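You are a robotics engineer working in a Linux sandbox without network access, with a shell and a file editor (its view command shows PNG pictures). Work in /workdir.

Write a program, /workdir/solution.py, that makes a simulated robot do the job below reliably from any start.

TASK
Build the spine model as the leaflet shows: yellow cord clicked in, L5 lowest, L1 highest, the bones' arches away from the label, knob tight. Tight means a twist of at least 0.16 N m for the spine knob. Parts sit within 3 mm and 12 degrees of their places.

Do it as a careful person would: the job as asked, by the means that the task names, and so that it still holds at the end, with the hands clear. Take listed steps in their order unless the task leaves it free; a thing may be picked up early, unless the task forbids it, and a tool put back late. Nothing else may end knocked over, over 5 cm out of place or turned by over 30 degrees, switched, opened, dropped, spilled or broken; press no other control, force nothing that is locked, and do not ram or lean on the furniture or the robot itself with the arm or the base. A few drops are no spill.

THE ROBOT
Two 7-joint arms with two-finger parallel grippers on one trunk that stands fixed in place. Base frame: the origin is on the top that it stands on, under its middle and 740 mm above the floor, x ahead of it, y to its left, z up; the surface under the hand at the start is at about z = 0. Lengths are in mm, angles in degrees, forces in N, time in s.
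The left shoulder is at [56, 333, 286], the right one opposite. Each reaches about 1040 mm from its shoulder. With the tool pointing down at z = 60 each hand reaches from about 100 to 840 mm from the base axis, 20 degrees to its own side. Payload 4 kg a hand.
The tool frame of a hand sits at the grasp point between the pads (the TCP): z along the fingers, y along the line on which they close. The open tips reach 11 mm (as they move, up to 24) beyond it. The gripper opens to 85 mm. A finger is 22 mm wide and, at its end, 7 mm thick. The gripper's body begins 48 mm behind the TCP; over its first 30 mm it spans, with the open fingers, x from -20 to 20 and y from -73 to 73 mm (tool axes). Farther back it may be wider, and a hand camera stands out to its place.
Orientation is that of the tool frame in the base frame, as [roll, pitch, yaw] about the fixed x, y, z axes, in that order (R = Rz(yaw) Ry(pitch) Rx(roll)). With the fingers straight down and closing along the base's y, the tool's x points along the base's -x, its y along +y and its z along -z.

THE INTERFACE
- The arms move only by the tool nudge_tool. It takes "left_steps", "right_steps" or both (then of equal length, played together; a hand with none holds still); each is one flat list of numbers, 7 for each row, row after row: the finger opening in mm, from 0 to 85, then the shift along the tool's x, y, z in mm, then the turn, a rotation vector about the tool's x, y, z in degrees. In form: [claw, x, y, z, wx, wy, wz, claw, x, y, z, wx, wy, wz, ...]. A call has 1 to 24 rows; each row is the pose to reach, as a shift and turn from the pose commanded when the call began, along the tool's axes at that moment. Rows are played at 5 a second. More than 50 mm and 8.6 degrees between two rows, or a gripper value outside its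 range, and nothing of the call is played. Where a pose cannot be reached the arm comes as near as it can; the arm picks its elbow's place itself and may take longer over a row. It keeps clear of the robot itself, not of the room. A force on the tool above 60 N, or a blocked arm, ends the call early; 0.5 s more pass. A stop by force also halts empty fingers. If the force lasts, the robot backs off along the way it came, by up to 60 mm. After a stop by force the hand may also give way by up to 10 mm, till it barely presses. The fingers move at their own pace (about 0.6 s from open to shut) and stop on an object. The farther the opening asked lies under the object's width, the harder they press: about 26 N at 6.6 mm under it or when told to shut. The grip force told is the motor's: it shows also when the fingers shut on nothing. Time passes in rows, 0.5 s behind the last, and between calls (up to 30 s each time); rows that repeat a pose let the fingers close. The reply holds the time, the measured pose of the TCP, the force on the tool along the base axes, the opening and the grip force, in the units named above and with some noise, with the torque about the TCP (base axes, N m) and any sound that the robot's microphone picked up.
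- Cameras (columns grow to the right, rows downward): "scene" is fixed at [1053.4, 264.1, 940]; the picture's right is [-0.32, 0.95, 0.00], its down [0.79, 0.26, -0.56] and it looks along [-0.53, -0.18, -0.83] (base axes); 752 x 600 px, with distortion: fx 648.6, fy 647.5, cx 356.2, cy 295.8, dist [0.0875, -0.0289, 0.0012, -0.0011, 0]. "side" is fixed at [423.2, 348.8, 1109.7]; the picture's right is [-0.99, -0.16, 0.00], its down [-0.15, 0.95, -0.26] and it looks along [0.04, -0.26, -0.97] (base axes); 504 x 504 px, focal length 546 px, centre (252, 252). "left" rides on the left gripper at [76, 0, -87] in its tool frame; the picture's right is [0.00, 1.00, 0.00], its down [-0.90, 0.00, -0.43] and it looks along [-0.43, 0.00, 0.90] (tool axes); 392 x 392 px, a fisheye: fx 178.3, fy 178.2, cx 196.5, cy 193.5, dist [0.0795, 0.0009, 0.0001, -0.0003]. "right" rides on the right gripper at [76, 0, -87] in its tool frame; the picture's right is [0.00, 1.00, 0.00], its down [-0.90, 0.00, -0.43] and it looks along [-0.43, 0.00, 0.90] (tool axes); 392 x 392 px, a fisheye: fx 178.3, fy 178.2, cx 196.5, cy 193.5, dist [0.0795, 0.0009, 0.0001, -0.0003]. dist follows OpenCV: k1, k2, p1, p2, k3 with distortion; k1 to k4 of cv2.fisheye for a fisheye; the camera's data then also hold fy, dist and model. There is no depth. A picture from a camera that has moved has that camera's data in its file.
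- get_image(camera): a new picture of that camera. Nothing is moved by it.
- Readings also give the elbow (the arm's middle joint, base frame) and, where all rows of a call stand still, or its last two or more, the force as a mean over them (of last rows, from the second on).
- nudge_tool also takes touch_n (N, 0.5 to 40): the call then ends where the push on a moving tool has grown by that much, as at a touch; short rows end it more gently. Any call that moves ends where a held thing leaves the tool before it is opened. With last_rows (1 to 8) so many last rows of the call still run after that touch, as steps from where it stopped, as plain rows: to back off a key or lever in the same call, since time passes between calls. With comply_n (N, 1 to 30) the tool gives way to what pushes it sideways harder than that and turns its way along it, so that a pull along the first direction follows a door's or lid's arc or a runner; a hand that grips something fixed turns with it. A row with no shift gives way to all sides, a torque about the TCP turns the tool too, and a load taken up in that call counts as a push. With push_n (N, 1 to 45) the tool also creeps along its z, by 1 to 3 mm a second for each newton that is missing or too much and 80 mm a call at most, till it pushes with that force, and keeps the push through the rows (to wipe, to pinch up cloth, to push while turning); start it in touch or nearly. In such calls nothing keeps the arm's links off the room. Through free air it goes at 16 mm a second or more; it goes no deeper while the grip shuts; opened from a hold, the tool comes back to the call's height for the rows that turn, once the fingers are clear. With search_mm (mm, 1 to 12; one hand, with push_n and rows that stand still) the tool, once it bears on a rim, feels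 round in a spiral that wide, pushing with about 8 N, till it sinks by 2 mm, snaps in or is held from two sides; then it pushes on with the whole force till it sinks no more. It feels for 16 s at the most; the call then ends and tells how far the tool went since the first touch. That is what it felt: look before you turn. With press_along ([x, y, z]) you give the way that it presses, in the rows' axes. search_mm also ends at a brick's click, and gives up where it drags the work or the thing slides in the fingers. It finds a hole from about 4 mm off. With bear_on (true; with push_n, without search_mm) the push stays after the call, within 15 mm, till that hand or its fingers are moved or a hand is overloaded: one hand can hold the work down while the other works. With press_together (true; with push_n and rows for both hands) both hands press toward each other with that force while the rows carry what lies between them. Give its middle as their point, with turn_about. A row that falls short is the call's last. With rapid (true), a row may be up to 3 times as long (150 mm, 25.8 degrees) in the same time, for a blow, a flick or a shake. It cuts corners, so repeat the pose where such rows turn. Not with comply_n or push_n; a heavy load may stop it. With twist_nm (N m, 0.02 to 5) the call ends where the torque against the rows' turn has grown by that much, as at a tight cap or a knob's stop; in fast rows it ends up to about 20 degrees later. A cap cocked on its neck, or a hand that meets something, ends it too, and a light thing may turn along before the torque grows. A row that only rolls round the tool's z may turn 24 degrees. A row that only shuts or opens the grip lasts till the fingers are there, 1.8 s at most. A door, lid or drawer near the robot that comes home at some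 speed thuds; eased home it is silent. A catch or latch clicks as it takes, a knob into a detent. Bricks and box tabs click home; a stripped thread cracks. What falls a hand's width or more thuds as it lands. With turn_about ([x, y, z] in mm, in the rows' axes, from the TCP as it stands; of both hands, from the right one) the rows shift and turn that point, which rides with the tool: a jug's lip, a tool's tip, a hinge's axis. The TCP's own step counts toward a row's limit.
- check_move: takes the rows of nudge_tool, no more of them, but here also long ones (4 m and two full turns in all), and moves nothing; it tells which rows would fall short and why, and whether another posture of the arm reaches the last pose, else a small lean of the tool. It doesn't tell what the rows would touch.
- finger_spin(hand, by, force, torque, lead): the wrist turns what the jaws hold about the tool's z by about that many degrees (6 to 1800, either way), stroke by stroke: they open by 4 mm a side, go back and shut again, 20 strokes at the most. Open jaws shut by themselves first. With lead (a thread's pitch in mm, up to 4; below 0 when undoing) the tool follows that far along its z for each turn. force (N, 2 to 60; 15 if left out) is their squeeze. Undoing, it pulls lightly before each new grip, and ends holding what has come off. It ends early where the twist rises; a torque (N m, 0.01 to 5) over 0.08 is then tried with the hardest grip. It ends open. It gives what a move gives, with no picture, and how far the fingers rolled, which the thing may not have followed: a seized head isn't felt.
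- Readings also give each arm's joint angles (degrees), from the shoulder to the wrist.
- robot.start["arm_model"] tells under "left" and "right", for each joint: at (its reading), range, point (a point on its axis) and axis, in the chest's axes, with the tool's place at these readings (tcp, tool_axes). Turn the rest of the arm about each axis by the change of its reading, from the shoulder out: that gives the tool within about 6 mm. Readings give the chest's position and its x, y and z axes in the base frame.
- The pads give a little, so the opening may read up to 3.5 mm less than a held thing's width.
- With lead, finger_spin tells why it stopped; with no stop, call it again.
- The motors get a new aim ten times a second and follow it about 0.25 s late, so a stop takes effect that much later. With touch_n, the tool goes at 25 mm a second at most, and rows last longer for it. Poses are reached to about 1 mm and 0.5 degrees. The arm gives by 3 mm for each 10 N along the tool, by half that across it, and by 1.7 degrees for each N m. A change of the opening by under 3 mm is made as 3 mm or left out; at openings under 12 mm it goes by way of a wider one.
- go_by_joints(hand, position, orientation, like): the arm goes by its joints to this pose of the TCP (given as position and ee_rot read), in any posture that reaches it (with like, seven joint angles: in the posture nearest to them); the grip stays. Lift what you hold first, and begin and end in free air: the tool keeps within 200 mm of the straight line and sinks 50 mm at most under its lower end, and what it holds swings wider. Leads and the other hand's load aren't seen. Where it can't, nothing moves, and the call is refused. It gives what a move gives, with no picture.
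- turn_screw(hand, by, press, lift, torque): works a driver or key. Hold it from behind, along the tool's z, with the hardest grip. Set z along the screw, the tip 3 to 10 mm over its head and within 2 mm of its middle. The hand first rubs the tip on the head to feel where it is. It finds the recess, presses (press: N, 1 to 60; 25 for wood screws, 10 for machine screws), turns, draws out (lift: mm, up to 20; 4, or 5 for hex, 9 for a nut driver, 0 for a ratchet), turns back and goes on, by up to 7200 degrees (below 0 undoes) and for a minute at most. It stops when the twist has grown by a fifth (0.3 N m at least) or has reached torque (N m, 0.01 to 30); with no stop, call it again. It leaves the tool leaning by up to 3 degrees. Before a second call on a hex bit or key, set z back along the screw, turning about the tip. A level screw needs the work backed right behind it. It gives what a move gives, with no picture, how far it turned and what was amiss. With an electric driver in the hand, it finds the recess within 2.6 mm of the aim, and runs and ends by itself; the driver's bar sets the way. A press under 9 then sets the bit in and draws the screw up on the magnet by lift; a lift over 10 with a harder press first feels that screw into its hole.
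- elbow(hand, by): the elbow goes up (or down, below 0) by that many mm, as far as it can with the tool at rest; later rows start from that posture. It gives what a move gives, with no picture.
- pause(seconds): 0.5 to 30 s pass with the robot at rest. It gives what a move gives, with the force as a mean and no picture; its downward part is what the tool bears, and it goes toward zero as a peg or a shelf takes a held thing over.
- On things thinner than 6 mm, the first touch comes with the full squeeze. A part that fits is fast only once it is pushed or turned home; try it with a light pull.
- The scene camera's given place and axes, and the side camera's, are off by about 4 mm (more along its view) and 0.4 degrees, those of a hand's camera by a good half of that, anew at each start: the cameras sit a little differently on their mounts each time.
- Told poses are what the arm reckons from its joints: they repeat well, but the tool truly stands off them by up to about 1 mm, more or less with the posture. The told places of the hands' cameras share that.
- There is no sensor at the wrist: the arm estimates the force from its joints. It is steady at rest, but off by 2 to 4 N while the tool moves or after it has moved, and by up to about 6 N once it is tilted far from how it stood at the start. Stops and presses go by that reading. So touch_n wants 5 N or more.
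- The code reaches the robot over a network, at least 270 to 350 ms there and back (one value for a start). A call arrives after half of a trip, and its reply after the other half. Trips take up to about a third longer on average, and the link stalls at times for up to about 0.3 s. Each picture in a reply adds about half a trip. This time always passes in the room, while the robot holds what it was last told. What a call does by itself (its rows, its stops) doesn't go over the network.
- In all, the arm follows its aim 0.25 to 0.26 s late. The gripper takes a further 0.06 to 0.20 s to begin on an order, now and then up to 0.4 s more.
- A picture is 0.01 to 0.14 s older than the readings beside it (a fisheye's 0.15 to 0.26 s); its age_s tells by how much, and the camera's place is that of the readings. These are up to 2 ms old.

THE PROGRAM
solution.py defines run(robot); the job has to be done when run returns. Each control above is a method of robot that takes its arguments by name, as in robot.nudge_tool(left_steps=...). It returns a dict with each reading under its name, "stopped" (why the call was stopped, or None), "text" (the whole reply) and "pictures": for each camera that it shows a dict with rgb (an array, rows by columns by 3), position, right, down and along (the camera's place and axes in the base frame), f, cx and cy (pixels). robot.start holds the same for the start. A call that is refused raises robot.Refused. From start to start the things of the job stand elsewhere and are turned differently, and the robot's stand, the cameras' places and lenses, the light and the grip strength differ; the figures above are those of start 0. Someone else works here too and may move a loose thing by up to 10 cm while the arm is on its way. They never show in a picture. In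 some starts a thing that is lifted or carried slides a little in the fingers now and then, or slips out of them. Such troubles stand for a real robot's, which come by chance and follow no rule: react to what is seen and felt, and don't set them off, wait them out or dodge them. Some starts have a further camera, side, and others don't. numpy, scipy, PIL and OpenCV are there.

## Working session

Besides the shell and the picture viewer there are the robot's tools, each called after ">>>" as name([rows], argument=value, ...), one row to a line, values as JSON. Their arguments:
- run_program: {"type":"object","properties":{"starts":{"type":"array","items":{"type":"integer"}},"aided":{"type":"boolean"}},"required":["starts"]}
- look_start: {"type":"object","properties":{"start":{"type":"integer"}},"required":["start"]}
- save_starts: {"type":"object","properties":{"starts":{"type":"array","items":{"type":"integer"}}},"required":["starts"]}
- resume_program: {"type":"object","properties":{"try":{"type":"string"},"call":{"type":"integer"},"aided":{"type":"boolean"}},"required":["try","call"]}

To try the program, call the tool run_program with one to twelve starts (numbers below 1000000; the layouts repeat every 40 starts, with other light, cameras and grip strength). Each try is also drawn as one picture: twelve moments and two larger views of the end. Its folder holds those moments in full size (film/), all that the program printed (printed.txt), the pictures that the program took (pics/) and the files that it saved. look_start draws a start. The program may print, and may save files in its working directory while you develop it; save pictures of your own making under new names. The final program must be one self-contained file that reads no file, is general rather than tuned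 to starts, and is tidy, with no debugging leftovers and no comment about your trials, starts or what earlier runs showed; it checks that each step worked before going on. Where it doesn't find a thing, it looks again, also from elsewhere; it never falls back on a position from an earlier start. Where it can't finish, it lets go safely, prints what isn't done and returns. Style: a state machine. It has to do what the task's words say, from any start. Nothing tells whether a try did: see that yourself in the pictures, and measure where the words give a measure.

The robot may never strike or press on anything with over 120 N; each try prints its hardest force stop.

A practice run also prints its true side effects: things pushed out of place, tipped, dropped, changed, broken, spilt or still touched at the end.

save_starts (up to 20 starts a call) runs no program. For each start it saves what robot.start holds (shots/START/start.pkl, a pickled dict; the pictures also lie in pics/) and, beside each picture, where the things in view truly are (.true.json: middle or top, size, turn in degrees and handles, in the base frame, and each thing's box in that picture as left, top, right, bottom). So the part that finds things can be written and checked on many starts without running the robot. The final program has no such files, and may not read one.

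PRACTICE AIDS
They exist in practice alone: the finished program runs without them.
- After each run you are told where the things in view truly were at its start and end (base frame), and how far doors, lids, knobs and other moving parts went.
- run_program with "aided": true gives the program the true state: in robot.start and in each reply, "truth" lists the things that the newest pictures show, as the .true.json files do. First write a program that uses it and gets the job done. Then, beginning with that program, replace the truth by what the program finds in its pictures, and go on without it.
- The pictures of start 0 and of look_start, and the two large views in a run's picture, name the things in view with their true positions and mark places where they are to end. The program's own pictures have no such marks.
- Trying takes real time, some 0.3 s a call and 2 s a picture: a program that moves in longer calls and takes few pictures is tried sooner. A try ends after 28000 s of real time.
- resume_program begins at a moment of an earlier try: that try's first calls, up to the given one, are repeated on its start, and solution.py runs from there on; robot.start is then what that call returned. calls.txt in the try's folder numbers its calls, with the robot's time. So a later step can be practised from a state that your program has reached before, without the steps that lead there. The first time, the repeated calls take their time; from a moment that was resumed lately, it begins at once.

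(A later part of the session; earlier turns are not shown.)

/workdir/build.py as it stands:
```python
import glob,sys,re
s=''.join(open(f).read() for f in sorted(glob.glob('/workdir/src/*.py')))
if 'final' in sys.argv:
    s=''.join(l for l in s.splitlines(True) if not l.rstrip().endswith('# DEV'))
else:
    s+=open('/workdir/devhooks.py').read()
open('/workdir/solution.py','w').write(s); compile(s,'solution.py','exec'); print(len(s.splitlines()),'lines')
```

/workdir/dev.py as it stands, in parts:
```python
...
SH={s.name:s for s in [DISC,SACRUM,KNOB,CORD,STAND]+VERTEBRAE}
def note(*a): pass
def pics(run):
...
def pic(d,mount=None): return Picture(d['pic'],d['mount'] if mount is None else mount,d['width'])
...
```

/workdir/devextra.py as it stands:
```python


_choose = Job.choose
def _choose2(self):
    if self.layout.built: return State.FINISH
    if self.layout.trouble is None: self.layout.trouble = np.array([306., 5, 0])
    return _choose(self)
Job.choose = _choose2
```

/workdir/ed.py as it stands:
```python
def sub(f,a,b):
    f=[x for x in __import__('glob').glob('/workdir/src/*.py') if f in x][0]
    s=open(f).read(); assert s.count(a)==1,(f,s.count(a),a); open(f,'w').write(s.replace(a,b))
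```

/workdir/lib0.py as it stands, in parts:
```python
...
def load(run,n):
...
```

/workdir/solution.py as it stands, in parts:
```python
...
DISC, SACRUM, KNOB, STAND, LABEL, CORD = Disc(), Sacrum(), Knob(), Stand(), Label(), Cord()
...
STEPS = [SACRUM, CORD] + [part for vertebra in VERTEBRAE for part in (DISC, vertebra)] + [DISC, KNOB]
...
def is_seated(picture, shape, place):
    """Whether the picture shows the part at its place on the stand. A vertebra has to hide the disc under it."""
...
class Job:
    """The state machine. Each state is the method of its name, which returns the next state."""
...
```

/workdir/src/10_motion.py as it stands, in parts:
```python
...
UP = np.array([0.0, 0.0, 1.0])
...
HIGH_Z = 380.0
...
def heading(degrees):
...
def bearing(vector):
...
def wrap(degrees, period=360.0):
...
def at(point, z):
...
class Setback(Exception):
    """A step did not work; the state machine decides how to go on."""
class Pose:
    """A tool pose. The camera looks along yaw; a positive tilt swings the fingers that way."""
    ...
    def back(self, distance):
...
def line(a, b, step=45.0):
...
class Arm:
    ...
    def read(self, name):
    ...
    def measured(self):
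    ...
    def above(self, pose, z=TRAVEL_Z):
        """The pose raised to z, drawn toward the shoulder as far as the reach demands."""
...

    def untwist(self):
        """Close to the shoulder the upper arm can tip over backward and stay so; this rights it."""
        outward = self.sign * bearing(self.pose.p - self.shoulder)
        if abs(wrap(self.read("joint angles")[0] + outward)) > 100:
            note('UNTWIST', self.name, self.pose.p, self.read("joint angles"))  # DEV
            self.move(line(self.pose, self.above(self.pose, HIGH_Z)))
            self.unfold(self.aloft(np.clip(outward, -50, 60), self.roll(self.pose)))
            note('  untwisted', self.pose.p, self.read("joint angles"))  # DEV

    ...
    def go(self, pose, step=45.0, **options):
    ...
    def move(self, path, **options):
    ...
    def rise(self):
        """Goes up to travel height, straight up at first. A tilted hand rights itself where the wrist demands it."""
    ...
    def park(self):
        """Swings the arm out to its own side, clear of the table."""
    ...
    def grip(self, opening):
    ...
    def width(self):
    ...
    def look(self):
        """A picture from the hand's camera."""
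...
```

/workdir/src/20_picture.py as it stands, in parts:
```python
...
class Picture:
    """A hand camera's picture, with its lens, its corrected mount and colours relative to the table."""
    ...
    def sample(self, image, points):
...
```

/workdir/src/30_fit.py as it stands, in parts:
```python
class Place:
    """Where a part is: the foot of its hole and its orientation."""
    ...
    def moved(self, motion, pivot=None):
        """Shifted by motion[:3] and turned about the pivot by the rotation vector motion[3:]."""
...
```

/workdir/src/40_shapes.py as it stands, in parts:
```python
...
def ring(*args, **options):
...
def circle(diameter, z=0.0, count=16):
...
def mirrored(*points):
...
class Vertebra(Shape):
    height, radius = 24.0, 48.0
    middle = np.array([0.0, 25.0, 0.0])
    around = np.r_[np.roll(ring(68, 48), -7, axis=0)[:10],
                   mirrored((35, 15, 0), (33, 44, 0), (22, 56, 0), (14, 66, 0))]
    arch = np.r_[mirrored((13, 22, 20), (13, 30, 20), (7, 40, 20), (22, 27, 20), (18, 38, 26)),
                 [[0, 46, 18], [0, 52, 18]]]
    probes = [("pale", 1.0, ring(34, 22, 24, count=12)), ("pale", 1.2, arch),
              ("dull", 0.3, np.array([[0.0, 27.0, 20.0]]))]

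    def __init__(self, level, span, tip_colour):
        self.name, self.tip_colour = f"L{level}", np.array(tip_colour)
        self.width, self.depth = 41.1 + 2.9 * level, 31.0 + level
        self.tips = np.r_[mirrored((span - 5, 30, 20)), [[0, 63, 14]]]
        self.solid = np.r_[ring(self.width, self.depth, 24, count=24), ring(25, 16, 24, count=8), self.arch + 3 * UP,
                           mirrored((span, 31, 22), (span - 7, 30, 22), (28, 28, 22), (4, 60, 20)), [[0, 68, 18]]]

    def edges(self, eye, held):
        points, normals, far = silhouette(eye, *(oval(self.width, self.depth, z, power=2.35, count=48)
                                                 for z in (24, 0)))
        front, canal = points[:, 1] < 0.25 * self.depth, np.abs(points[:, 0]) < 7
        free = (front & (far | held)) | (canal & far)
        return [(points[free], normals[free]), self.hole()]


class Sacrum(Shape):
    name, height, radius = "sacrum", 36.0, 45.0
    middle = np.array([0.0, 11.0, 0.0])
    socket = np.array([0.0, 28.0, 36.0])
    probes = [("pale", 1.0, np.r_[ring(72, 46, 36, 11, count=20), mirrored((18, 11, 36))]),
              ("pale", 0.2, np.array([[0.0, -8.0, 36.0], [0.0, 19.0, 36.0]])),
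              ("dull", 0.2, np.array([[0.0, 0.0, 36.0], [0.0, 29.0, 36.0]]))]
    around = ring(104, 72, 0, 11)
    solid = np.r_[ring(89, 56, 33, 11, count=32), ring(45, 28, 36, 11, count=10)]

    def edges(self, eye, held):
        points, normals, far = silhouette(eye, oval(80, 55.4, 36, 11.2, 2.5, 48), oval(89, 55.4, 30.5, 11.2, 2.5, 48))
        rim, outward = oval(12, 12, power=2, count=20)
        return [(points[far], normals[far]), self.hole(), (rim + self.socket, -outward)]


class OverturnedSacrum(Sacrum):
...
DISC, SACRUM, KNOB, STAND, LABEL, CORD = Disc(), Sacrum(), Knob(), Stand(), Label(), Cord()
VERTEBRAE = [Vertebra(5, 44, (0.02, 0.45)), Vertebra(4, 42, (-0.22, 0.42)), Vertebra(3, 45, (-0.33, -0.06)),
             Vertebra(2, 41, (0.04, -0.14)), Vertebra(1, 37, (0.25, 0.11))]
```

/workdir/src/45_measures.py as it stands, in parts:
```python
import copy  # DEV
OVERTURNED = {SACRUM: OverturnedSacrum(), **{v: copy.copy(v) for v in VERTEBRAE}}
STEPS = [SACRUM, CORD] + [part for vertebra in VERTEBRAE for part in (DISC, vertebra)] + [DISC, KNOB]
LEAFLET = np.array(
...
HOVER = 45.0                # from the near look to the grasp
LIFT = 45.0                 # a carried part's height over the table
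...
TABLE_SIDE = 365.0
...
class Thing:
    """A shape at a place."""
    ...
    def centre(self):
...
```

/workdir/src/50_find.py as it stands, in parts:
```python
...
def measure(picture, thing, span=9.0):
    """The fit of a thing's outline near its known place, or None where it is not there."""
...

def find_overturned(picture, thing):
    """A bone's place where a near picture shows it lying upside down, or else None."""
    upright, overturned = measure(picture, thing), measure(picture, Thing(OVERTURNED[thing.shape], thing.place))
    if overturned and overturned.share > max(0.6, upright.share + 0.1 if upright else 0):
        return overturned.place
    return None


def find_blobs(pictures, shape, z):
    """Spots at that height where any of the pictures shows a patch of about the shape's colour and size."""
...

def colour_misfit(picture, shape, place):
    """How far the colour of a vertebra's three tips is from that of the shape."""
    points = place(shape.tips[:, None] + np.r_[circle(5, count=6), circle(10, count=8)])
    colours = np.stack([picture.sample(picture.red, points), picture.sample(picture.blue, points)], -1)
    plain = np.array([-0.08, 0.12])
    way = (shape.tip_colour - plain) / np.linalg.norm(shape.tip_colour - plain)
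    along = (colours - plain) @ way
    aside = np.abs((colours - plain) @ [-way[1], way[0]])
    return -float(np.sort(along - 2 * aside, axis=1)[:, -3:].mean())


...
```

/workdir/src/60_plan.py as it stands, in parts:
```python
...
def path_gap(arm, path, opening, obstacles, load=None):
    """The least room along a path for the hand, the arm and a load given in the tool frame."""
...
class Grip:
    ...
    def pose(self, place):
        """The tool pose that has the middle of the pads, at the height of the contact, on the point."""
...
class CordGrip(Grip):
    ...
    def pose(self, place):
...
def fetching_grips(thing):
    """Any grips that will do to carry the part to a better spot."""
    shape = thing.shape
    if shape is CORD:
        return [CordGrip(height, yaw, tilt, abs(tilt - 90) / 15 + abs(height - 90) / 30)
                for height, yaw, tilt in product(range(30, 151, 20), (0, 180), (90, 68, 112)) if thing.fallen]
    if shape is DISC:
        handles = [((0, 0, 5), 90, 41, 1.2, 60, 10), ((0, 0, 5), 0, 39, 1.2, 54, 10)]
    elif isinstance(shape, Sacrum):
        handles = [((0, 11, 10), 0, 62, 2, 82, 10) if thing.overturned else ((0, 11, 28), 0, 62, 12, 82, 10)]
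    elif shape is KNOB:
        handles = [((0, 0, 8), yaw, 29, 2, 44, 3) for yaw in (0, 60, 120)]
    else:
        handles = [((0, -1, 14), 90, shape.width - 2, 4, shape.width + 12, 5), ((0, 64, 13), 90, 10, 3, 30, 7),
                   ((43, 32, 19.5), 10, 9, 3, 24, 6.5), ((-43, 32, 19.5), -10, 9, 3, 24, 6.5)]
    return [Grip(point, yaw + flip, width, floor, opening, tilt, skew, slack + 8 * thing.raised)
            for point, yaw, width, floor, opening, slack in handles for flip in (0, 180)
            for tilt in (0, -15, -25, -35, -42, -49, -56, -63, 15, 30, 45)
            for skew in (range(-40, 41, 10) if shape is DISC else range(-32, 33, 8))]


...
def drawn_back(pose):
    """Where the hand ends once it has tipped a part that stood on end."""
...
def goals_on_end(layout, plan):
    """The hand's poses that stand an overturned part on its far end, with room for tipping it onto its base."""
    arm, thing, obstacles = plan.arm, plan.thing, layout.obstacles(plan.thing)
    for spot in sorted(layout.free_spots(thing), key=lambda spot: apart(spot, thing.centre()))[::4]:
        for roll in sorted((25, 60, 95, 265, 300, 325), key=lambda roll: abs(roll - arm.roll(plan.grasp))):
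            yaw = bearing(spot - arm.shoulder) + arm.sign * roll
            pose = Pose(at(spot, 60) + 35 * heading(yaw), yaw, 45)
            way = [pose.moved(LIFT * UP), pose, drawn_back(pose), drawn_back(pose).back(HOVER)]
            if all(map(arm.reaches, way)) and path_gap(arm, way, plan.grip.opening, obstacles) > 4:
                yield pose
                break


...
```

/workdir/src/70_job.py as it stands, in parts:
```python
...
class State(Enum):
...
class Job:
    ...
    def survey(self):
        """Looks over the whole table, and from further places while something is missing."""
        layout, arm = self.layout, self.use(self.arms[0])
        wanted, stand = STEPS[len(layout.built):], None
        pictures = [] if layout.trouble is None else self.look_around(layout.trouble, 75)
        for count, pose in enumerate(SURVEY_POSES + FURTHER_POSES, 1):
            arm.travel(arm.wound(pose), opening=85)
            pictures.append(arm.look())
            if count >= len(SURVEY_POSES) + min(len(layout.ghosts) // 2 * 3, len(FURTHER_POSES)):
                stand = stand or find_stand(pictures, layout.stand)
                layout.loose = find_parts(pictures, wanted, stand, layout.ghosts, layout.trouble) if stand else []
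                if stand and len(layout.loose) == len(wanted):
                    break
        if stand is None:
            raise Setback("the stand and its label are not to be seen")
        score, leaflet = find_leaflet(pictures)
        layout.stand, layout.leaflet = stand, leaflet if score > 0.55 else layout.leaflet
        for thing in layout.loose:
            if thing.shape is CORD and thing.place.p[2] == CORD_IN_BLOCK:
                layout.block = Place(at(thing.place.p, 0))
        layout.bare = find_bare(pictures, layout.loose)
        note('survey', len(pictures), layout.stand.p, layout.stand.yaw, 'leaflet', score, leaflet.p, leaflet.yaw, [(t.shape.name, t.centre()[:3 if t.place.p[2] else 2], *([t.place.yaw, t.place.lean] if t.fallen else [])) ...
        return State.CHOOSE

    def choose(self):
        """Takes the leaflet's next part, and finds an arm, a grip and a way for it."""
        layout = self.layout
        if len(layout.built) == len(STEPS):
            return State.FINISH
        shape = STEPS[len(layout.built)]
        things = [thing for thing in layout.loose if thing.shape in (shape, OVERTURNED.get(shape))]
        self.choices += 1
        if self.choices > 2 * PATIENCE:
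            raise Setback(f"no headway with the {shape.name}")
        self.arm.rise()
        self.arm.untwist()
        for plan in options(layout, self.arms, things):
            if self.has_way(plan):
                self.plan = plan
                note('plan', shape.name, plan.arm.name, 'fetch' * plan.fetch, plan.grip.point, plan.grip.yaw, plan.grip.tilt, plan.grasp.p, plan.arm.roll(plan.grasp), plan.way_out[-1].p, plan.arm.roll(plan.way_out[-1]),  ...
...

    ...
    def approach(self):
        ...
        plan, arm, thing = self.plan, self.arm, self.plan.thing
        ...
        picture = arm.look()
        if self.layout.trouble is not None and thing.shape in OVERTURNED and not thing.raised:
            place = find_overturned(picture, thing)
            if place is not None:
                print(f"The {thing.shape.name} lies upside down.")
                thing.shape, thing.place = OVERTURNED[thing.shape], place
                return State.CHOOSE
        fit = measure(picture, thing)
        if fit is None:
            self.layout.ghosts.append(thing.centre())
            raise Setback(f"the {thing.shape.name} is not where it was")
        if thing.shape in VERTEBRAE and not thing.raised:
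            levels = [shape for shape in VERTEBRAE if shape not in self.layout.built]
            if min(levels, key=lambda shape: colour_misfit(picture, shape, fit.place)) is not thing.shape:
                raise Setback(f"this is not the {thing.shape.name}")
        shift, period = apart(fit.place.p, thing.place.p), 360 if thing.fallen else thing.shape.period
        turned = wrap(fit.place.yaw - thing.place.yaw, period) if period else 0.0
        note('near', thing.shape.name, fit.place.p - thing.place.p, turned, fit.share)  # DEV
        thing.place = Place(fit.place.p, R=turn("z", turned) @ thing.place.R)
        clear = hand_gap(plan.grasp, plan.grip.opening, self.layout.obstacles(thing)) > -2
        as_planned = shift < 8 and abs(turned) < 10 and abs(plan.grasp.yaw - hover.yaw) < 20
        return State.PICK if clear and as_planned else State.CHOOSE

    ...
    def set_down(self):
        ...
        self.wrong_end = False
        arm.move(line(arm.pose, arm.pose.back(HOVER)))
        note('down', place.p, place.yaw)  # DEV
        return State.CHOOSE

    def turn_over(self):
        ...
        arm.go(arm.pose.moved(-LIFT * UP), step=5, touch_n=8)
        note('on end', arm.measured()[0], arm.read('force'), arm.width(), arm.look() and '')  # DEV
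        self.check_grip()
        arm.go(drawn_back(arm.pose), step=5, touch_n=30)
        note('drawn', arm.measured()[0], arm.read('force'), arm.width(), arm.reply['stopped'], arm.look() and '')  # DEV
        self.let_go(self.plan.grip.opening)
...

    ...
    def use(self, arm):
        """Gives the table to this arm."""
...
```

```bash
cd /workdir; cat > /tmp/e.py <<'EOF'
from ed import sub
sub('shapes','''    height, radius = 24.0, 48.0
    middle = np.array([0.0, 25.0, 0.0])
''','''    height, radius = 24.0, 48.0
    side_y, side_z, rear_z = 30.0, 18.5, 17.5       # where its coloured tips are
    middle = np.array([0.0, 25.0, 0.0])
''')
sub('shapes','''        self.tips = np.r_[mirrored((span - 5, 30, 20)), [[0, 63, 14]]]
        self.solid = np.r_[ring(self.width, self.depth, 24, count=24), ring(25, 16, 24, count=8), self.arch + 3 * UP,
                           mirrored((span, 31, 22), (span - 7, 30, 22), (28, 28, 22), (4, 60, 20)), [[0, 68, 18]]]
''','''        self.tips = np.r_[mirrored((span - 4, self.side_y, self.side_z)), [[0, 63, self.rear_z]]]
        sides = mirrored((span, 1, 3.5), (span - 7, 0, 3.5), (28, -2, 3.5)) + [0, self.side_y, self.side_z]
        self.solid = np.r_[ring(self.width, self.depth, 24, count=24), ring(25, 16, 24, count=8), self.arch + 3 * UP,
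                           sides, mirrored((4, 60, self.rear_z + 2.5)), [[0, 68, self.rear_z + 0.5]]]
''')
sub('shapes','''class Sacrum(Shape):
''','''class OverturnedVertebra(Vertebra):
    side_y, side_z, rear_z = 32.0, 10.5, 22.5


class Sacrum(Shape):
''')
sub('shapes','''VERTEBRAE = [Vertebra(5, 44, (0.02, 0.45)), Vertebra(4, 42, (-0.22, 0.42)), Vertebra(3, 45, (-0.33, -0.06)),
             Vertebra(2, 41, (0.04, -0.14)), Vertebra(1, 37, (0.25, 0.11))]
''','''LEVELS = [(5, 44, (0.02, 0.45)), (4, 42, (-0.22, 0.42)), (3, 45, (-0.33, -0.06)), (2, 41, (0.04, -0.14)),
          (1, 37, (0.25, 0.11))]
VERTEBRAE = [Vertebra(*level) for level in LEVELS]
OVERTURNED = dict(zip([SACRUM] + VERTEBRAE, [OverturnedSacrum()] + [OverturnedVertebra(*level) for level in LEVELS]))
''')
sub('measures','''import copy  # DEV
OVERTURNED = {SACRUM: OverturnedSacrum(), **{v: copy.copy(v) for v in VERTEBRAE}}
''','')
sub('find','''def find_overturned(picture, thing):
    """A bone's place where a near picture shows it lying upside down, or else None."""
    upright, overturned = measure(picture, thing), measure(picture, Thing(OVERTURNED[thing.shape], thing.place))
    if overturned and overturned.share > max(0.6, upright.share + 0.1 if upright else 0):
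        return overturned.place
    return None


''','')
sub('find','''def colour_misfit(picture, shape, place):
    """How far the colour of a vertebra's three tips is from that of the shape."""
    points = place(shape.tips[:, None] + np.r_[circle(5, count=6), circle(10, count=8)])
    colours = np.stack([picture.sample(picture.red, points), picture.sample(picture.blue, points)], -1)
    plain = np.array([-0.08, 0.12])
    way = (shape.tip_colour - plain) / np.linalg.norm(shape.tip_colour - plain)
    along = (colours - plain) @ way
    aside = np.abs((colours - plain) @ [-way[1], way[0]])
    return -float(np.sort(along - 2 * aside, axis=1)[:, -3:].mean())
''','''def tip_tints(picture, shape, place, offsets):
    """How strongly the vertebra's own colour shows at these offsets from each of its three tips."""
    points, plain = place(shape.tips[:, None] + offsets), np.array([-0.08, 0.12])
    colours = np.stack([picture.sample(picture.red, points), picture.sample(picture.blue, points)], -1) - plain
    way = (shape.tip_colour - plain) / np.linalg.norm(shape.tip_colour - plain)
    return colours @ way - 2 * np.abs(colours @ [-way[1], way[0]])


def colour_misfit(picture, shape, place):
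    """How far the colour of a vertebra's tips is from that of the shape."""
    tints = tip_tints(picture, shape, place, np.r_[circle(5, count=6), circle(10, count=8)])
    return -float(np.sort(tints, axis=1)[:, -3:].mean())


def tip_misfit(picture, shape, place):
    """How far from their places the picture shows a vertebra's coloured tips."""
    grid = np.array(list(product(range(-12, 13), range(-12, 13), [0])), float)
    tints = tip_tints(picture, shape, place, grid)
    weights = np.maximum(tints - 0.45 * tints.max(1, keepdims=True), 1e-9)
    return float(np.linalg.norm(weights @ grid / weights.sum(1, keepdims=True), axis=1).mean())


def find_overturned(picture, thing, upright):
    """A bone's place where a near picture shows it lying upside down, or else None. upright: its fit, if any."""
    shape = OVERTURNED[thing.shape]
    fit = measure(picture, Thing(shape, thing.place))
    if fit is None:
        return None
    if thing.shape is SACRUM:
        return fit.place if fit.share > max(0.6, upright.share + 0.1 if upright else 0) else None
    better = tip_misfit(picture, thing.shape, fit.place) - tip_misfit(picture, shape, fit.place)
    note('tips', shape.name, better, fit.share)  # DEV
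    return fit.place if better > 0.65 else None
''')
sub('job','''        if self.layout.trouble is not None and thing.shape in OVERTURNED and not thing.raised:
            place = find_overturned(picture, thing)
            if place is not None:
                print(f"The {thing.shape.name} lies upside down.")
                thing.shape, thing.place = OVERTURNED[thing.shape], place
                return State.CHOOSE
        fit = measure(picture, thing)
        if fit is None:
            self.layout.ghosts.append(thing.centre())
            raise Setback(f"the {thing.shape.name} is not where it was")
        if thing.shape in VERTEBRAE and not thing.raised:
            levels = [shape for shape in VERTEBRAE if shape not in self.layout.built]
            if min(levels, key=lambda shape: colour_misfit(picture, shape, fit.place)) is not thing.shape:
                raise Setback(f"this is not the {thing.shape.name}")
''','''        fit = measure(picture, thing)
        if fit and thing.shape in VERTEBRAE and not thing.raised:
            levels = [shape for shape in VERTEBRAE if shape not in self.layout.built]
            if min(levels, key=lambda shape: colour_misfit(picture, shape, fit.place)) is not thing.shape:
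                raise Setback(f"this is not the {thing.shape.name}")
        if self.layout.trouble is not None and thing.shape in OVERTURNED and not thing.raised:
            place = find_overturned(picture, thing, fit)
            if place is not None:
                print(f"The {thing.shape.name} lies upside down.")
                thing.shape, thing.place = OVERTURNED[thing.shape], place
                return State.CHOOSE
        if fit is None:
            self.layout.ghosts.append(thing.centre())
            raise Setback(f"the {thing.shape.name} is not where it was")
''')
sub('plan','''        handles = [((0, -1, 14), 90, shape.width - 2, 4, shape.width + 12, 5), ((0, 64, 13), 90, 10, 3, 30, 7),
                   ((43, 32, 19.5), 10, 9, 3, 24, 6.5), ((-43, 32, 19.5), -10, 9, 3, 24, 6.5)]
''','''        handles = [((0, -1, 14), 90, shape.width - 2, 4, shape.width + 12, 5),
                   ((0, 64, shape.rear_z - 4.5), 90, 10, 3, 30, 7)]
        handles += [((43 * side, shape.side_y + 2, shape.side_z + 1), 10 * side, 9, 3, 24, 6.5) for side in (1, -1)]
''')
sub('plan','''            pose = Pose(at(spot, 60) + 35 * heading(yaw), yaw, 45)
            way = [pose.moved(LIFT * UP), pose, drawn_back(pose), drawn_back(pose).back(HOVER)]
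            if all(map(arm.reaches, way)) and path_gap(arm, way, plan.grip.opening, obstacles) > 4:
''','''            pose = Pose(at(spot, 60) + 40 * heading(yaw), yaw, 45)
            way = [pose.moved(LIFT * UP), pose, drawn_back(pose), drawn_back(pose).moved(90 * UP)]
            if (abs(way[2].p[1]) < TABLE_SIDE - 70 and all(map(arm.reaches, way))
                    and path_gap(arm, way, plan.grip.opening, obstacles) > 4):
''')
sub('job','''        arm.move(line(arm.pose, arm.pose.back(HOVER)))
        note('let go', arm.look() and '')  # DEV
''','')
sub('job','''        note('on end', arm.measured()[0], arm.read('force'), arm.width(), arm.look() and '')  # DEV
''','''        note('on end', arm.measured()[0], arm.read('force'), arm.width())  # DEV
''')
sub('job',"""arm.reply['stopped'], arm.look() and '')  # DEV""","""arm.reply['stopped'])  # DEV""")
sub('motion','''        """Close to the shoulder the upper arm can tip over backward and stay so; this rights it."""
        outward = self.sign * bearing(self.pose.p - self.shoulder)
        if abs(wrap(self.read("joint angles")[0] + outward)) > 100:
            note('UNTWIST', self.name, self.pose.p, self.read("joint angles"))  # DEV
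            self.move(line(self.pose, self.above(self.pose, HIGH_Z)))
''','''        """Rises. Where the upper arm has tipped over backward or the wrist has folded the wrong way, rights it."""
        self.rise()
        joints, outward = self.read("joint angles"), self.sign * bearing(self.pose.p - self.shoulder)
        if abs(wrap(joints[0] + outward)) > 100 or joints[5] < 0:
            note('UNTWIST', self.name, self.pose.p, self.read("joint angles"))  # DEV
            self.go(self.above(self.pose, HIGH_Z))
''')
sub('job','''        self.arm.rise()
        self.arm.untwist()
        for plan''','''        self.arm.untwist()
        for plan''')
sub('job','''        self.arm.rise()
        self.arm.untwist()
        self.arm.park()''','''        self.arm.untwist()
        self.arm.park()''')
sub('job','''        layout, arm = self.layout, self.use(self.arms[0])
''','''        self.arm.untwist()
        layout, arm = self.layout, self.use(self.arms[0])
''')
EOF
python /tmp/e.py && sed -i 's/untwist()/withdraw()/; s/def untwist(self)/def withdraw(self)/' src/*.py && grep -n "withdraw\|\.rise()" src/*.py
cat > /tmp/b.py <<'EOF'
from dev import *
np.set_printoptions(precision=2,suppress=True,linewidth=170)
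D=pickle.load(open('/tmp/near.pkl','rb'))
old={v:np.r_[mirrored((l[1]-5,30,20)),[[0,63,14]]] for v,l in zip(VERTEBRAE,LEVELS)}
new={v:v.tips for v in VERTEBRAE}
rows=[]
for run,i,u,name,p,yaw,share,pc,mount in D:
    P=Picture(pc,mount); sh=SH[name]; pl=Place(p,yaw); r=[u]
    for T in (old,new):
        for v in VERTEBRAE: v.tips=T[v]
        m=[colour_misfit(P,v,pl) for v in VERTEBRAE]; k=VERTEBRAE.index(sh)
        r+=[min(np.delete(m,k))-m[k], -m[k]]
    r.append(tip_misfit(P,sh,pl)-tip_misfit(P,OVERTURNED[sh],pl))
    rows.append(r)
R=np.array(rows)
print('upright',np.percentile(R[R[:,0]==0,1:],[0,1,10,50,100],axis=0))
print('over',np.percentile(R[R[:,0]==1,1:],[0,10,50,100],axis=0))
EOF
python - < /tmp/b.py
```

```text
src/10_motion.py:223:    def withdraw(self):
src/10_motion.py:225:        self.rise()
src/70_job.py:78:        self.arm.withdraw()
src/70_job.py:111:        self.arm.withdraw()
src/70_job.py:323:        arm.rise()
src/70_job.py:365:        self.arm.withdraw()
src/70_job.py:451:            arm.rise()
src/70_job.py:453:        arm.rise()
upright [[ 0.26  0.26  0.26  0.27 -5.19]
 [ 0.28  0.29  0.32  0.31 -4.64]
 [ 0.36  0.35  0.38  0.37 -4.21]
 [ 0.44  0.43  0.46  0.44 -3.24]
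 [ 0.75  0.69  0.72  0.67 -0.09]]
over [[0.13 0.2  0.22 0.26 0.97]
 [0.17 0.22 0.24 0.29 1.8 ]
 [0.39 0.37 0.43 0.41 3.05]
 [0.69 0.55 0.67 0.55 3.87]]
```

```bash
cd /workdir; python - <<'EOF'
from ed import sub
sub('find','better > 0.65','better > 0.5')
EOF
cat > /tmp/b.py <<'EOF'
from dev import *
import os
np.set_printoptions(precision=2,suppress=True,linewidth=170)
old={v:np.r_[mirrored((l[1]-5,30,20)),[[0,63,14]]] for v,l in zip(VERTEBRAE,LEVELS)}
new={v:v.tips for v in VERTEBRAE}
rows=[]
for run in sorted(os.listdir('runs')):
    if run[:3] not in ('039','038','036') or not os.path.exists(f'runs/{run}/pics.pkl'): continue
    for d in pics(run):
        if d['state']=='check' and d['shape'] in VERTEBRAE:
            P=pic(d); sh=d['shape']
            z=STAND.height+sum(s.height for s in STEPS[:d['built']] if s is not CORD)
            pl=Place(at(d['stand'].p,z),d['stand'].yaw); r=[]
            for T in (old,new):
                for v in VERTEBRAE: v.tips=T[v]
                r+=[-colour_misfit(P,sh,pl), is_seated(P,sh,pl)]
            rows.append(r)
R=np.array(rows,float); print(len(R), R[:,1].sum(), R[:,3].sum()); print(np.percentile(R[R[:,1]>0],[0,1,10,50],axis=0)); print(R[R[:,1]==0])
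EOF
python - < /tmp/b.py; python build.py; cat devextra.py >> solution.py; sed -n 45,52p runs/040_start39999/calls.txt | cut -c1-160
```

```text
180 180.0 180.0
[[0.1  1.   0.09 1.  ]
 [0.12 1.   0.12 1.  ]
 [0.16 1.   0.16 1.  ]
 [0.23 1.   0.24 1.  ]]
[]
2015 lines
45 106.3 s nudge_tool
46 108.4 s nudge_tool
47 110.3 s nudge_tool
48 114.7 s nudge_tool
49 116.6 s nudge_tool
50 117.0 s check_move
51 118.5 s nudge_tool
52 119.0 s get_image
```

>>> resume_program(try="040_start39999", call=49)

```text
start 39999: the program ran to its end; ended at 488 s after 155 calls; force stops 0; side effects: none; picture: runs/044_start39999/film.png
truly, at the start (base frame, mm): spine stand middle [418.0, 26.0, 121.0], turned -177.0 degrees; sacrum middle [298.0, 69.0, 18.0], turned -72.0 degrees; spinal disc middle [204.0, -6.0, 5.0], turned 146.0 degrees; vertebra middle [715.0, 154.0, 15.0], turned -3.0 degrees; spinal disc middle [502.0, 172.0, 5.0], turned 25.0 degrees; vertebra middle [802.0, -98.0, 15.0], turned -58.0 degrees; spinal disc middle [40.0, 190.0, 5.0], turned 148.0 degrees; vertebra middle [612.0, -24.0, 15.0], turned 19.0 degrees; spinal disc middle [399.0, -190.0, 5.0], turned 14.0 degrees; vertebra middle [498.0, -134.0, 15.0], turned 90.0 degrees; spinal disc middle [208.0, -215.0, 5.0], turned 85.0 degrees; vertebra middle [833.0, 53.0, 15.0], turned -99.0 degrees; spinal disc middle [415.0, 211.0, 5.0], turned -12.0 degrees; yellow nerve cord middle [217.0, -125.0, 96.0], turned -77.0 degrees; spine knob middle [302.0, 218.0, 8.0], turned 119.0 degrees; cord block middle [217.0, -125.0, 16.0], turned -167.0 degrees
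truly, at the end (base frame, mm): spine stand middle [418.0, 26.0, 121.0], turned -177.0 degrees; sacrum middle [419.0, 15.0, 38.0], turned -178.0 degrees; spinal disc middle [204.0, -6.0, 5.0], turned 146.0 degrees; vertebra middle [715.0, 154.0, 15.0], turned -3.0 degrees; spinal disc middle [502.0, 172.0, 5.0], turned 25.0 degrees; vertebra middle [802.0, -98.0, 15.0], turned -58.0 degrees; spinal disc middle [40.0, 190.0, 5.0], turned 148.0 degrees; vertebra middle [612.0, -24.0, 15.0], turned 19.0 degrees; spinal disc middle [399.0, -190.0, 5.0], turned 14.0 degrees; vertebra middle [498.0, -134.0, 15.0], turned 90.0 degrees; spinal disc middle [208.0, -215.0, 5.0], turned 85.0 degrees; vertebra middle [833.0, 53.0, 15.0], turned -99.0 degrees; spinal disc middle [415.0, 211.0, 5.0], turned -12.0 degrees; yellow nerve cord middle [217.0, -125.0, 96.0], turned -77.0 degrees; spine knob middle [302.0, 218.0, 8.0], turned 119.0 degrees; muscle stimulator middle [245.0, -790.0, 37.0], turned 0.0 degrees
The sacrum lies upside down.
Setback in approach: the sacrum is not where it was.
Not done: cord, disc, L5, disc, L4, disc, L3, disc, L2, disc, L1, disc, knob.
```

```bash
cd /workdir; cut -c1-260 runs/044_start39999/log.txt
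```

```text
145 p4 stand [417.6 25.2 0.00] 0.79 [417.6 24.8 0.00] -176.7 0.90
145 p4 stand [417.5 25.1 0.00] 0.81 [417.5 24.7 0.00] -176.9 0.90
145 p4 cord scores (0.96) [216.0 -126.2 6.00] 0.00 0.00
145 p4 survey 5 [417.5 24.7 0.00] -176.9 leaflet 0.91 [724.0 -200.0 0.00] 180.0 ((sacrum [304.0 11.6]) (disc [206.3 -215.2]) (disc [397.7 -191.0]) (disc [414.3 210.9]) (disc [501.5 172.3]) (disc [202.2 -4.90]) (L3 [610.8 -26.4]) (L5 [714.3 151.6]) (L4 [798.8 -
145 p4 plan sacrum left  [0.00 11.0 28.0] 180.0 0.00 [304.0 11.6 32.9] 62.5 [418.1 13.8 287.9] 44.6 4 16 [26.3 35.4 -41.7 61.0 22.5 91.1 28.2]
200 p12 mount [0.09 -1.13 -0.78 -0.23 0.02 0.16] 0.21 ((disc 8) (disc 6) (knob 6) (stand 5) (disc 5) (disc 5) (disc 4))
200 p12 plan sacrum left  [0.00 11.0 28.0] 180.0 0.00 [304.0 11.6 32.9] 62.5 [417.4 14.4 287.9] 44.6 4 16 [56.8 23.4 25.7 79.1 -10.2 79.9 -91.0]
218 p13   drift left [-0.24 -0.28 -0.84]
221 p14 plan sacrum left fetch [0.00 11.0 10.0] 0 0 [306.0 3.95 20.4] 66.4 [284.0 68.0 65.4] 36.4 0 5 [36.2 14.7 -21.0 90.8 5.40 75.5 111.9]
229 p15   drift left [-0.39 0.35 0.92]
229 p16 near sacrum [-0.14 0.33 0.00] 0.04 0.82
235 p16 grip sacrum 55.8 [0.05 -0.38 0.12]
245 p16 down [281.8 57.4 0.14] -13.0
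248 p16   rejected sacrum right False 180.0 -55 256.3
248 p16 plan sacrum left fetch [0.00 11.0 10.0] 0 0 [284.3 68.1 20.4] 36.5 [292.0 108.0 65.4] 106.5 0 11 [19.6 8.10 -33.5 99.7 4.30 73.5 138.9]
257 p18 near sacrum [0.22 -0.28 0.00] 0.45 0.67
264 p18 grip sacrum 55.8 [-0.09 0.12 0.12]
274 p18 down [301.9 102.4 0.36] 62.8
277 p18 plan sacrum left  [15.0 11.0 10.0] 0.00 -55 [302.5 127.6 23.6] 102.6 [317.0 139.2 105.0] 87.8 0 14 [39.5 2.80 -4.40 104.0 0.40 73.1 73.1]
285 p20 near sacrum [-0.46 -2.37 0.00] -1.60 0.83
291 p20 grip sacrum 54.1 [-0.73 -0.31 0.11]
300 p20 on end [316.9 138.9 62.4] [0.00 -0.90 1.20] 54.1
304 p20 drawn [273.2 83.7 38.8] [-0.10 -1.50 2.90] 53.7 None
344 p28 stand [416.9 24.8 0.00] 0.83 [416.9 24.9 0.00] -177.9 1.00
344 p28 stand [416.9 24.8 0.00] 0.83 [416.9 24.9 0.00] -177.9 1.00
344 p28 cord scores (0.92) [215.9 -125.9 6.00] 0.00 0.00
344 p28 survey 8 [416.9 24.9 0.00] -177.9 leaflet 0.90 [724.0 -200.0 0.00] 180.0 ((sacrum [293.0 108.8]) (disc [202.9 -6.38]) (disc [206.0 -215.1]) (disc [501.1 171.6]) (disc [396.9 -191.0]) (disc [414.2 210.0]) (L3 [611.1 -26.3]) (knob [301.1 217.9]) (L4 [799
344 p28 plan sacrum left  [0.00 11.0 28.0] 0.00 0.00 [293.0 108.8 32.9] 91.7 [417.3 13.9 287.9] 223.6 5 29 [50.8 29.8 8.30 62.5 -4.10 88.0 46.6]
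382 p30 SETBACK approach the sacrum is not where it was 
415 p38 stand [416.6 25.0 0.00] 0.85 [416.6 25.4 0.00] -178.1 1.00
415 p38 stand [416.6 25.0 0.00] 0.86 [416.6 25.4 0.00] -178.1 1.00
415 p38 cord scores (0.89) [215.6 -126.0 6.00] 0.00 0.00
415 p38 survey 8 [416.6 25.4 0.00] -178.1 leaflet 0.90 [724.0 -200.0 0.00] 180.0 ((sacrum [228.0 135.8]) (disc [202.3 -6.64]) (disc [206.1 -215.4]) (disc [413.9 209.7]) (disc [500.6 171.2]) (disc [397.0 -190.5]) (disc [38.6 190.9]) (knob [301.1 217.6]) (L3 [61
415 p38 plan sacrum left  [0.00 11.0 28.0] 0.00 0.00 [228.0 135.8 32.9] 96.9 [417.0 14.4 287.9] 223.4 5 28 [42.3 30.1 -7.70 62.2 3.90 87.8 40.9]
452 p40 near sacrum [0.58 0.87 0.00] 1.34 0.88
458 p40 grip sacrum 55.1 [0.61 0.35 -0.34]
467 p41 stand [417.4 25.2 0.00] 0.68 [417.4 25.4 0.00] -177.3 1.00
467 p41 held sacrum 0.93 [0.28 0.32 -1.41] [0.15 -0.62 0.45]
473 p41 stud sacrum [0.00 0.00] [-0.42 0.00 231.8] [0.90 -1.30 2.60]
477 p41 rod (0 0 0) [-0.01 0.18 165.5] 165.4 [-1.50 -1.20 2.20]
479 p41   reply thread [418.1 14.6 198.4] 66.0 (heard: thud)
482 p42 seated sacrum 0.97
488 p42 real 408.3
```

View /workdir/runs/044_start39999/film.png

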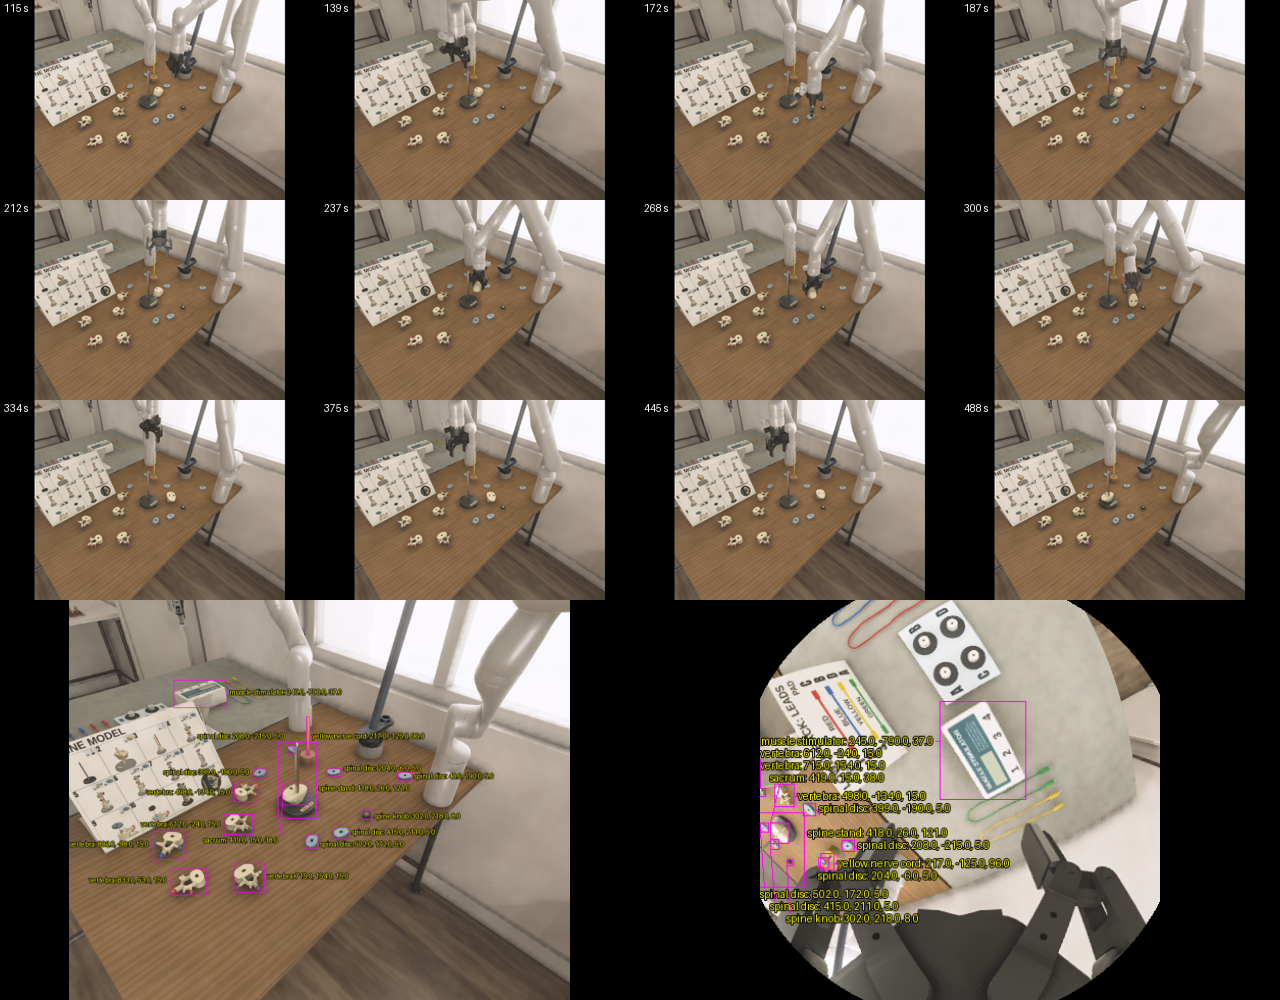

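```bash
cd /workdir; cat > devflip2.py <<'EOF'


_choose, _turn = Job.choose, Job.turn_over
_X = dict(todo=list(VERTEBRAE))
def _turn2(self):
    v = STEPS[len(self.layout.built)]
    if v in _X['todo']:
        _X['todo'].remove(v); self.choices = self.setbacks = 0; note('FAKEFLIP', v.name)
    return _turn(self)
def _choose2(self):
    layout = self.layout
    v = (STEPS + [None])[len(layout.built)]
    if v in _X['todo']:
        if self.choices > 4 or self.setbacks > 2:
            note('SKIP', v.name); _X['todo'].remove(v); self.setbacks = self.choices = 0
            return State.SURVEY
        for t in layout.loose:
            if t.shape is v: t.shape = OVERTURNED[v]
    return _choose(self)
Job.choose, Job.turn_over = _choose2, _turn2
EOF
python build.py; cat devflip2.py >> solution.py
```

```text
2015 lines
```

>>> run_program(starts=[17437,66121,50480,142802])

```text
start 17437: the program ran to its end; ended at 1952 s after 822 calls; force stops 0; side effects: none; picture: runs/045_start17437/film.png
truly, at the start (base frame, mm): spine stand middle [418.0, 103.0, 121.0], turned 90.0 degrees; sacrum middle [293.0, -128.0, 18.0], turned 8.0 degrees; spinal disc middle [215.0, 46.0, 5.0], turned -98.0 degrees; vertebra middle [729.0, 110.0, 15.0], turned 134.0 degrees; spinal disc middle [291.0, 86.0, 5.0], turned -84.0 degrees; vertebra middle [695.0, -70.0, 15.0], turned -177.0 degrees; spinal disc middle [164.0, 224.0, 5.0], turned -15.0 degrees; vertebra middle [589.0, 58.0, 15.0], turned -94.0 degrees; spinal disc middle [478.0, -79.0, 5.0], turned 101.0 degrees; vertebra middle [564.0, -71.0, 15.0], turned -12.0 degrees; spinal disc middle [387.0, -104.0, 5.0], turned -169.0 degrees; vertebra middle [809.0, -64.0, 15.0], turned -118.0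 degrees; spinal disc middle [343.0, -25.0, 5.0], turned -172.0 degrees; yellow nerve cord middle [194.0, -105.0, 96.0], turned -87.0 degrees; spine knob middle [160.0, 56.0, 8.0], turned 88.0 degrees; cord block middle [194.0, -105.0, 16.0], turned -177.0 degrees
truly, at the end (base frame, mm): spine stand middle [476.0, 134.0, 121.0], turned 94.0 degrees; sacrum middle [465.0, 133.0, 38.0], turned 94.0 degrees; spinal disc middle [476.0, 135.0, 192.0], turned -84.0 degrees; vertebra middle [451.0, 134.0, 80.0], turned 91.0 degrees; spinal disc middle [476.0, 135.0, 61.0], turned -86.0 degrees; vertebra middle [451.0, 133.0, 113.0], turned 92.0 degrees; spinal disc middle [476.0, 135.0, 225.0], turned -86.0 degrees; vertebra middle [451.0, 131.0, 146.0], turned 97.0 degrees; spinal disc middle [476.0, 134.0, 126.0], turned 95.0 degrees; vertebra middle [450.0, 133.0, 179.0], turned 93.0 degrees; spinal disc middle [476.0, 135.0, 159.0], turned -87.0 degrees; vertebra middle [450.0, 132.0, 212.0], turned 94.0 degrees; spinal disc middle [476.0, 135.0, 93.0], turned -81.0 degrees; yellow nerve cord middle [448.0, 132.0, 134.0], turned -83.0 degrees; spine knob middle [476.0, 134.0, 238.0], turned -171.0 degrees; muscle stimulator middle [245.0, -790.0, 37.0], turned 0.0 degrees
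The stand seems to have been moved.
The L5 lies upside down.
The L4 lies upside down.
The L3 lies upside down.
The L2 lies upside down.
The L1 lies upside down.
The spine model is built.

start 66121: the program ran to its end; ended at 2080 s after 885 calls; force stops 0; side effects: none; picture: runs/045_start66121/film.png
truly, at the start (base frame, mm): spine stand middle [445.0, 24.0, 121.0], turned -83.0 degrees; sacrum middle [322.0, -177.0, 18.0], turned -12.0 degrees; spinal disc middle [179.0, -136.0, 5.0], turned 109.0 degrees; vertebra middle [704.0, 75.0, 15.0], turned 48.0 degrees; spinal disc middle [172.0, 80.0, 5.0], turned 55.0 degrees; vertebra middle [695.0, -65.0, 15.0], turned -6.0 degrees; spinal disc middle [161.0, 318.0, 5.0], turned -6.0 degrees; vertebra middle [598.0, 200.0, 15.0], turned -5.0 degrees; spinal disc middle [327.0, -82.0, 5.0], turned 53.0 degrees; vertebra middle [585.0, -81.0, 15.0], turned 178.0 degrees; spinal disc middle [460.0, -102.0, 5.0], turned -18.0 degrees; vertebra middle [837.0, -45.0, 15.0], turned -64.0 degrees; spinal disc middle [412.0, 159.0, 5.0], turned 73.0 degrees; yellow nerve cord middle [137.0, -36.0, 96.0], turned -110.0 degrees; spine knob middle [321.0, 117.0, 8.0], turned -40.0 degrees; leaflet middle [647.0, -286.0, 133.0], turned 176.0 degrees
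truly, at the end (base frame, mm): spine stand middle [445.0, 24.0, 121.0], turned -83.0 degrees; sacrum middle [456.0, 26.0, 38.0], turned -83.0 degrees; spinal disc middle [445.0, 25.0, 192.0], turned -83.0 degrees; vertebra middle [470.0, 28.0, 80.0], turned -82.0 degrees; spinal disc middle [445.0, 25.0, 159.0], turned -83.0 degrees; vertebra middle [470.0, 28.0, 113.0], turned -82.0 degrees; spinal disc middle [445.0, 24.0, 225.0], turned -83.0 degrees; vertebra middle [470.0, 28.0, 146.0], turned -82.0 degrees; spinal disc middle [445.0, 24.0, 126.0], turned -82.0 degrees; vertebra middle [471.0, 28.0, 179.0], turned -82.0 degrees; spinal disc middle [445.0, 25.0, 61.0], turned 92.0 degrees; vertebra middle [471.0, 28.0, 212.0], turned -83.0 degrees; spinal disc middle [445.0, 24.0, 93.0], turned -82.0 degrees; yellow nerve cord middle [473.0, 28.0, 134.0], turned 58.0 degrees; spine knob middle [445.0, 24.0, 238.0], turned 102.0 degrees; muscle stimulator middle [245.0, -790.0, 37.0], turned 0.0 degrees
The L5 lies upside down.
The L4 lies upside down.
The L3 lies upside down.
The L2 lies upside down.
The L1 lies upside down.
The spine model is built.

start 50480: the program ran to its end; ended at 1978 s after 859 calls; force stops 0; side effects: none; picture: runs/045_start50480/film.png
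truly, at the start (base frame, mm): spine stand middle [375.0, 121.0, 121.0], turned -82.0 degrees; sacrum middle [240.0, 53.0, 18.0], turned -172.0 degrees; spinal disc middle [69.0, 83.0, 5.0], turned -74.0 degrees; vertebra middle [744.0, 7.0, 15.0], turned -169.0 degrees; spinal disc middle [98.0, -134.0, 5.0], turned -164.0 degrees; vertebra middle [582.0, -87.0, 15.0], turned 155.0 degrees; spinal disc middle [153.0, 187.0, 5.0], turned 62.0 degrees; vertebra middle [584.0, 65.0, 15.0], turned 180.0 degrees; spinal disc middle [445.0, -80.0, 5.0], turned 148.0 degrees; vertebra middle [633.0, 202.0, 15.0], turned -12.0 degrees; spinal disc middle [347.0, -183.0, 5.0], turned -108.0 degrees; vertebra middle [871.0, -19.0, 15.0], turned -45.0 degrees; spinal disc middle [341.0, 9.0, 5.0], turned -4.0 degrees; yellow nerve cord middle [209.0, -122.0, 96.0], turned -87.0 degrees; spine knob middle [277.0, -28.0, 8.0], turned 160.0 degrees; cord block middle [209.0, -122.0, 16.0], turned -177.0 degrees
truly, at the end (base frame, mm): spine stand middle [374.0, 121.0, 121.0], turned -82.0 degrees; sacrum middle [386.0, 122.0, 38.0], turned -83.0 degrees; spinal disc middle [374.0, 121.0, 225.0], turned 97.0 degrees; vertebra middle [400.0, 124.0, 80.0], turned -83.0 degrees; spinal disc middle [374.0, 121.0, 192.0], turned 98.0 degrees; vertebra middle [399.0, 126.0, 113.0], turned -80.0 degrees; spinal disc middle [374.0, 121.0, 159.0], turned -82.0 degrees; vertebra middle [399.0, 125.0, 146.0], turned -82.0 degrees; spinal disc middle [375.0, 121.0, 93.0], turned -83.0 degrees; vertebra middle [400.0, 124.0, 179.0], turned -82.0 degrees; spinal disc middle [374.0, 121.0, 126.0], turned -85.0 degrees; vertebra middle [400.0, 124.0, 212.0], turned -83.0 degrees; spinal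 disc middle [374.0, 121.0, 61.0], turned -79.0 degrees; yellow nerve cord middle [402.0, 124.0, 134.0], turned 102.0 degrees; spine knob middle [374.0, 121.0, 238.0], turned -52.0 degrees; muscle stimulator middle [245.0, -790.0, 37.0], turned 0.0 degrees
The L5 lies upside down.
The L4 lies upside down.
The L3 lies upside down.
The L2 lies upside down.
Setback in pick: the L2 has slipped from the fingers.
The L1 lies upside down.
Setback in pick: the L1 has slipped from the fingers.
Setback in carry: the disc has slipped from the fingers.
The spine model is built.

start 142802: the program ran to its end; ended at 2281 s after 975 calls; force stops 0; side effects: none; picture: runs/045_start142802/film.png
truly, at the start (base frame, mm): spine stand middle [536.0, 45.0, 121.0], turned 100.0 degrees; sacrum middle [353.0, -167.0, 18.0], turned -31.0 degrees; spinal disc middle [389.0, 82.0, 5.0], turned -29.0 degrees; vertebra middle [773.0, 187.0, 15.0], turned 75.0 degrees; spinal disc middle [302.0, 85.0, 5.0], turned -65.0 degrees; vertebra middle [809.0, 35.0, 15.0], turned 155.0 degrees; spinal disc middle [213.0, 267.0, 5.0], turned -60.0 degrees; vertebra middle [633.0, 252.0, 15.0], turned 102.0 degrees; spinal disc middle [351.0, -10.0, 5.0], turned -110.0 degrees; vertebra middle [533.0, -108.0, 15.0], turned -67.0 degrees; spinal disc middle [510.0, 223.0, 5.0], turned -140.0 degrees; vertebra middle [994.0, 70.0, 15.0], turned 167.0 degrees; spinal disc middle [215.0, -71.0, 5.0], turned -127.0 degrees; yellow nerve cord middle [180.0, 37.0, 96.0], turned -106.0 degrees; spine knob middle [281.0, -43.0, 8.0], turned 166.0 degrees; leaflet middle [737.0, -286.0, 133.0], turned 178.0 degrees
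truly, at the end (base frame, mm): spine stand middle [536.0, 44.0, 121.0], turned 99.0 degrees; sacrum middle [525.0, 42.0, 38.0], turned 100.0 degrees; spinal disc middle [536.0, 44.0, 61.0], turned -79.0 degrees; vertebra middle [511.0, 39.0, 80.0], turned 103.0 degrees; spinal disc middle [536.0, 44.0, 159.0], turned -79.0 degrees; vertebra middle [512.0, 39.0, 113.0], turned 103.0 degrees; spinal disc middle [536.0, 44.0, 225.0], turned -80.0 degrees; vertebra middle [511.0, 40.0, 146.0], turned 100.0 degrees; spinal disc middle [536.0, 45.0, 126.0], turned -83.0 degrees; vertebra middle [511.0, 39.0, 179.0], turned 101.0 degrees; spinal disc middle [536.0, 44.0, 93.0], turned -77.0 degrees; vertebra middle [511.0, 40.0, 212.0], turned 100.0 degrees; spinal disc middle [536.0, 45.0, 192.0], turned -79.0 degrees; yellow nerve cord middle [508.0, 39.0, 134.0], turned -96.0 degrees; spine knob middle [536.0, 44.0, 238.0], turned 26.0 degrees; muscle stimulator middle [295.0, -790.0, 37.0], turned 0.0 degrees
The L5 lies upside down.
The L4 lies upside down.
The L3 lies upside down.
The L2 lies upside down.
Setback in carry: the L1 has slipped from the fingers.
The L1 lies upside down.
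The spine model is built.
```

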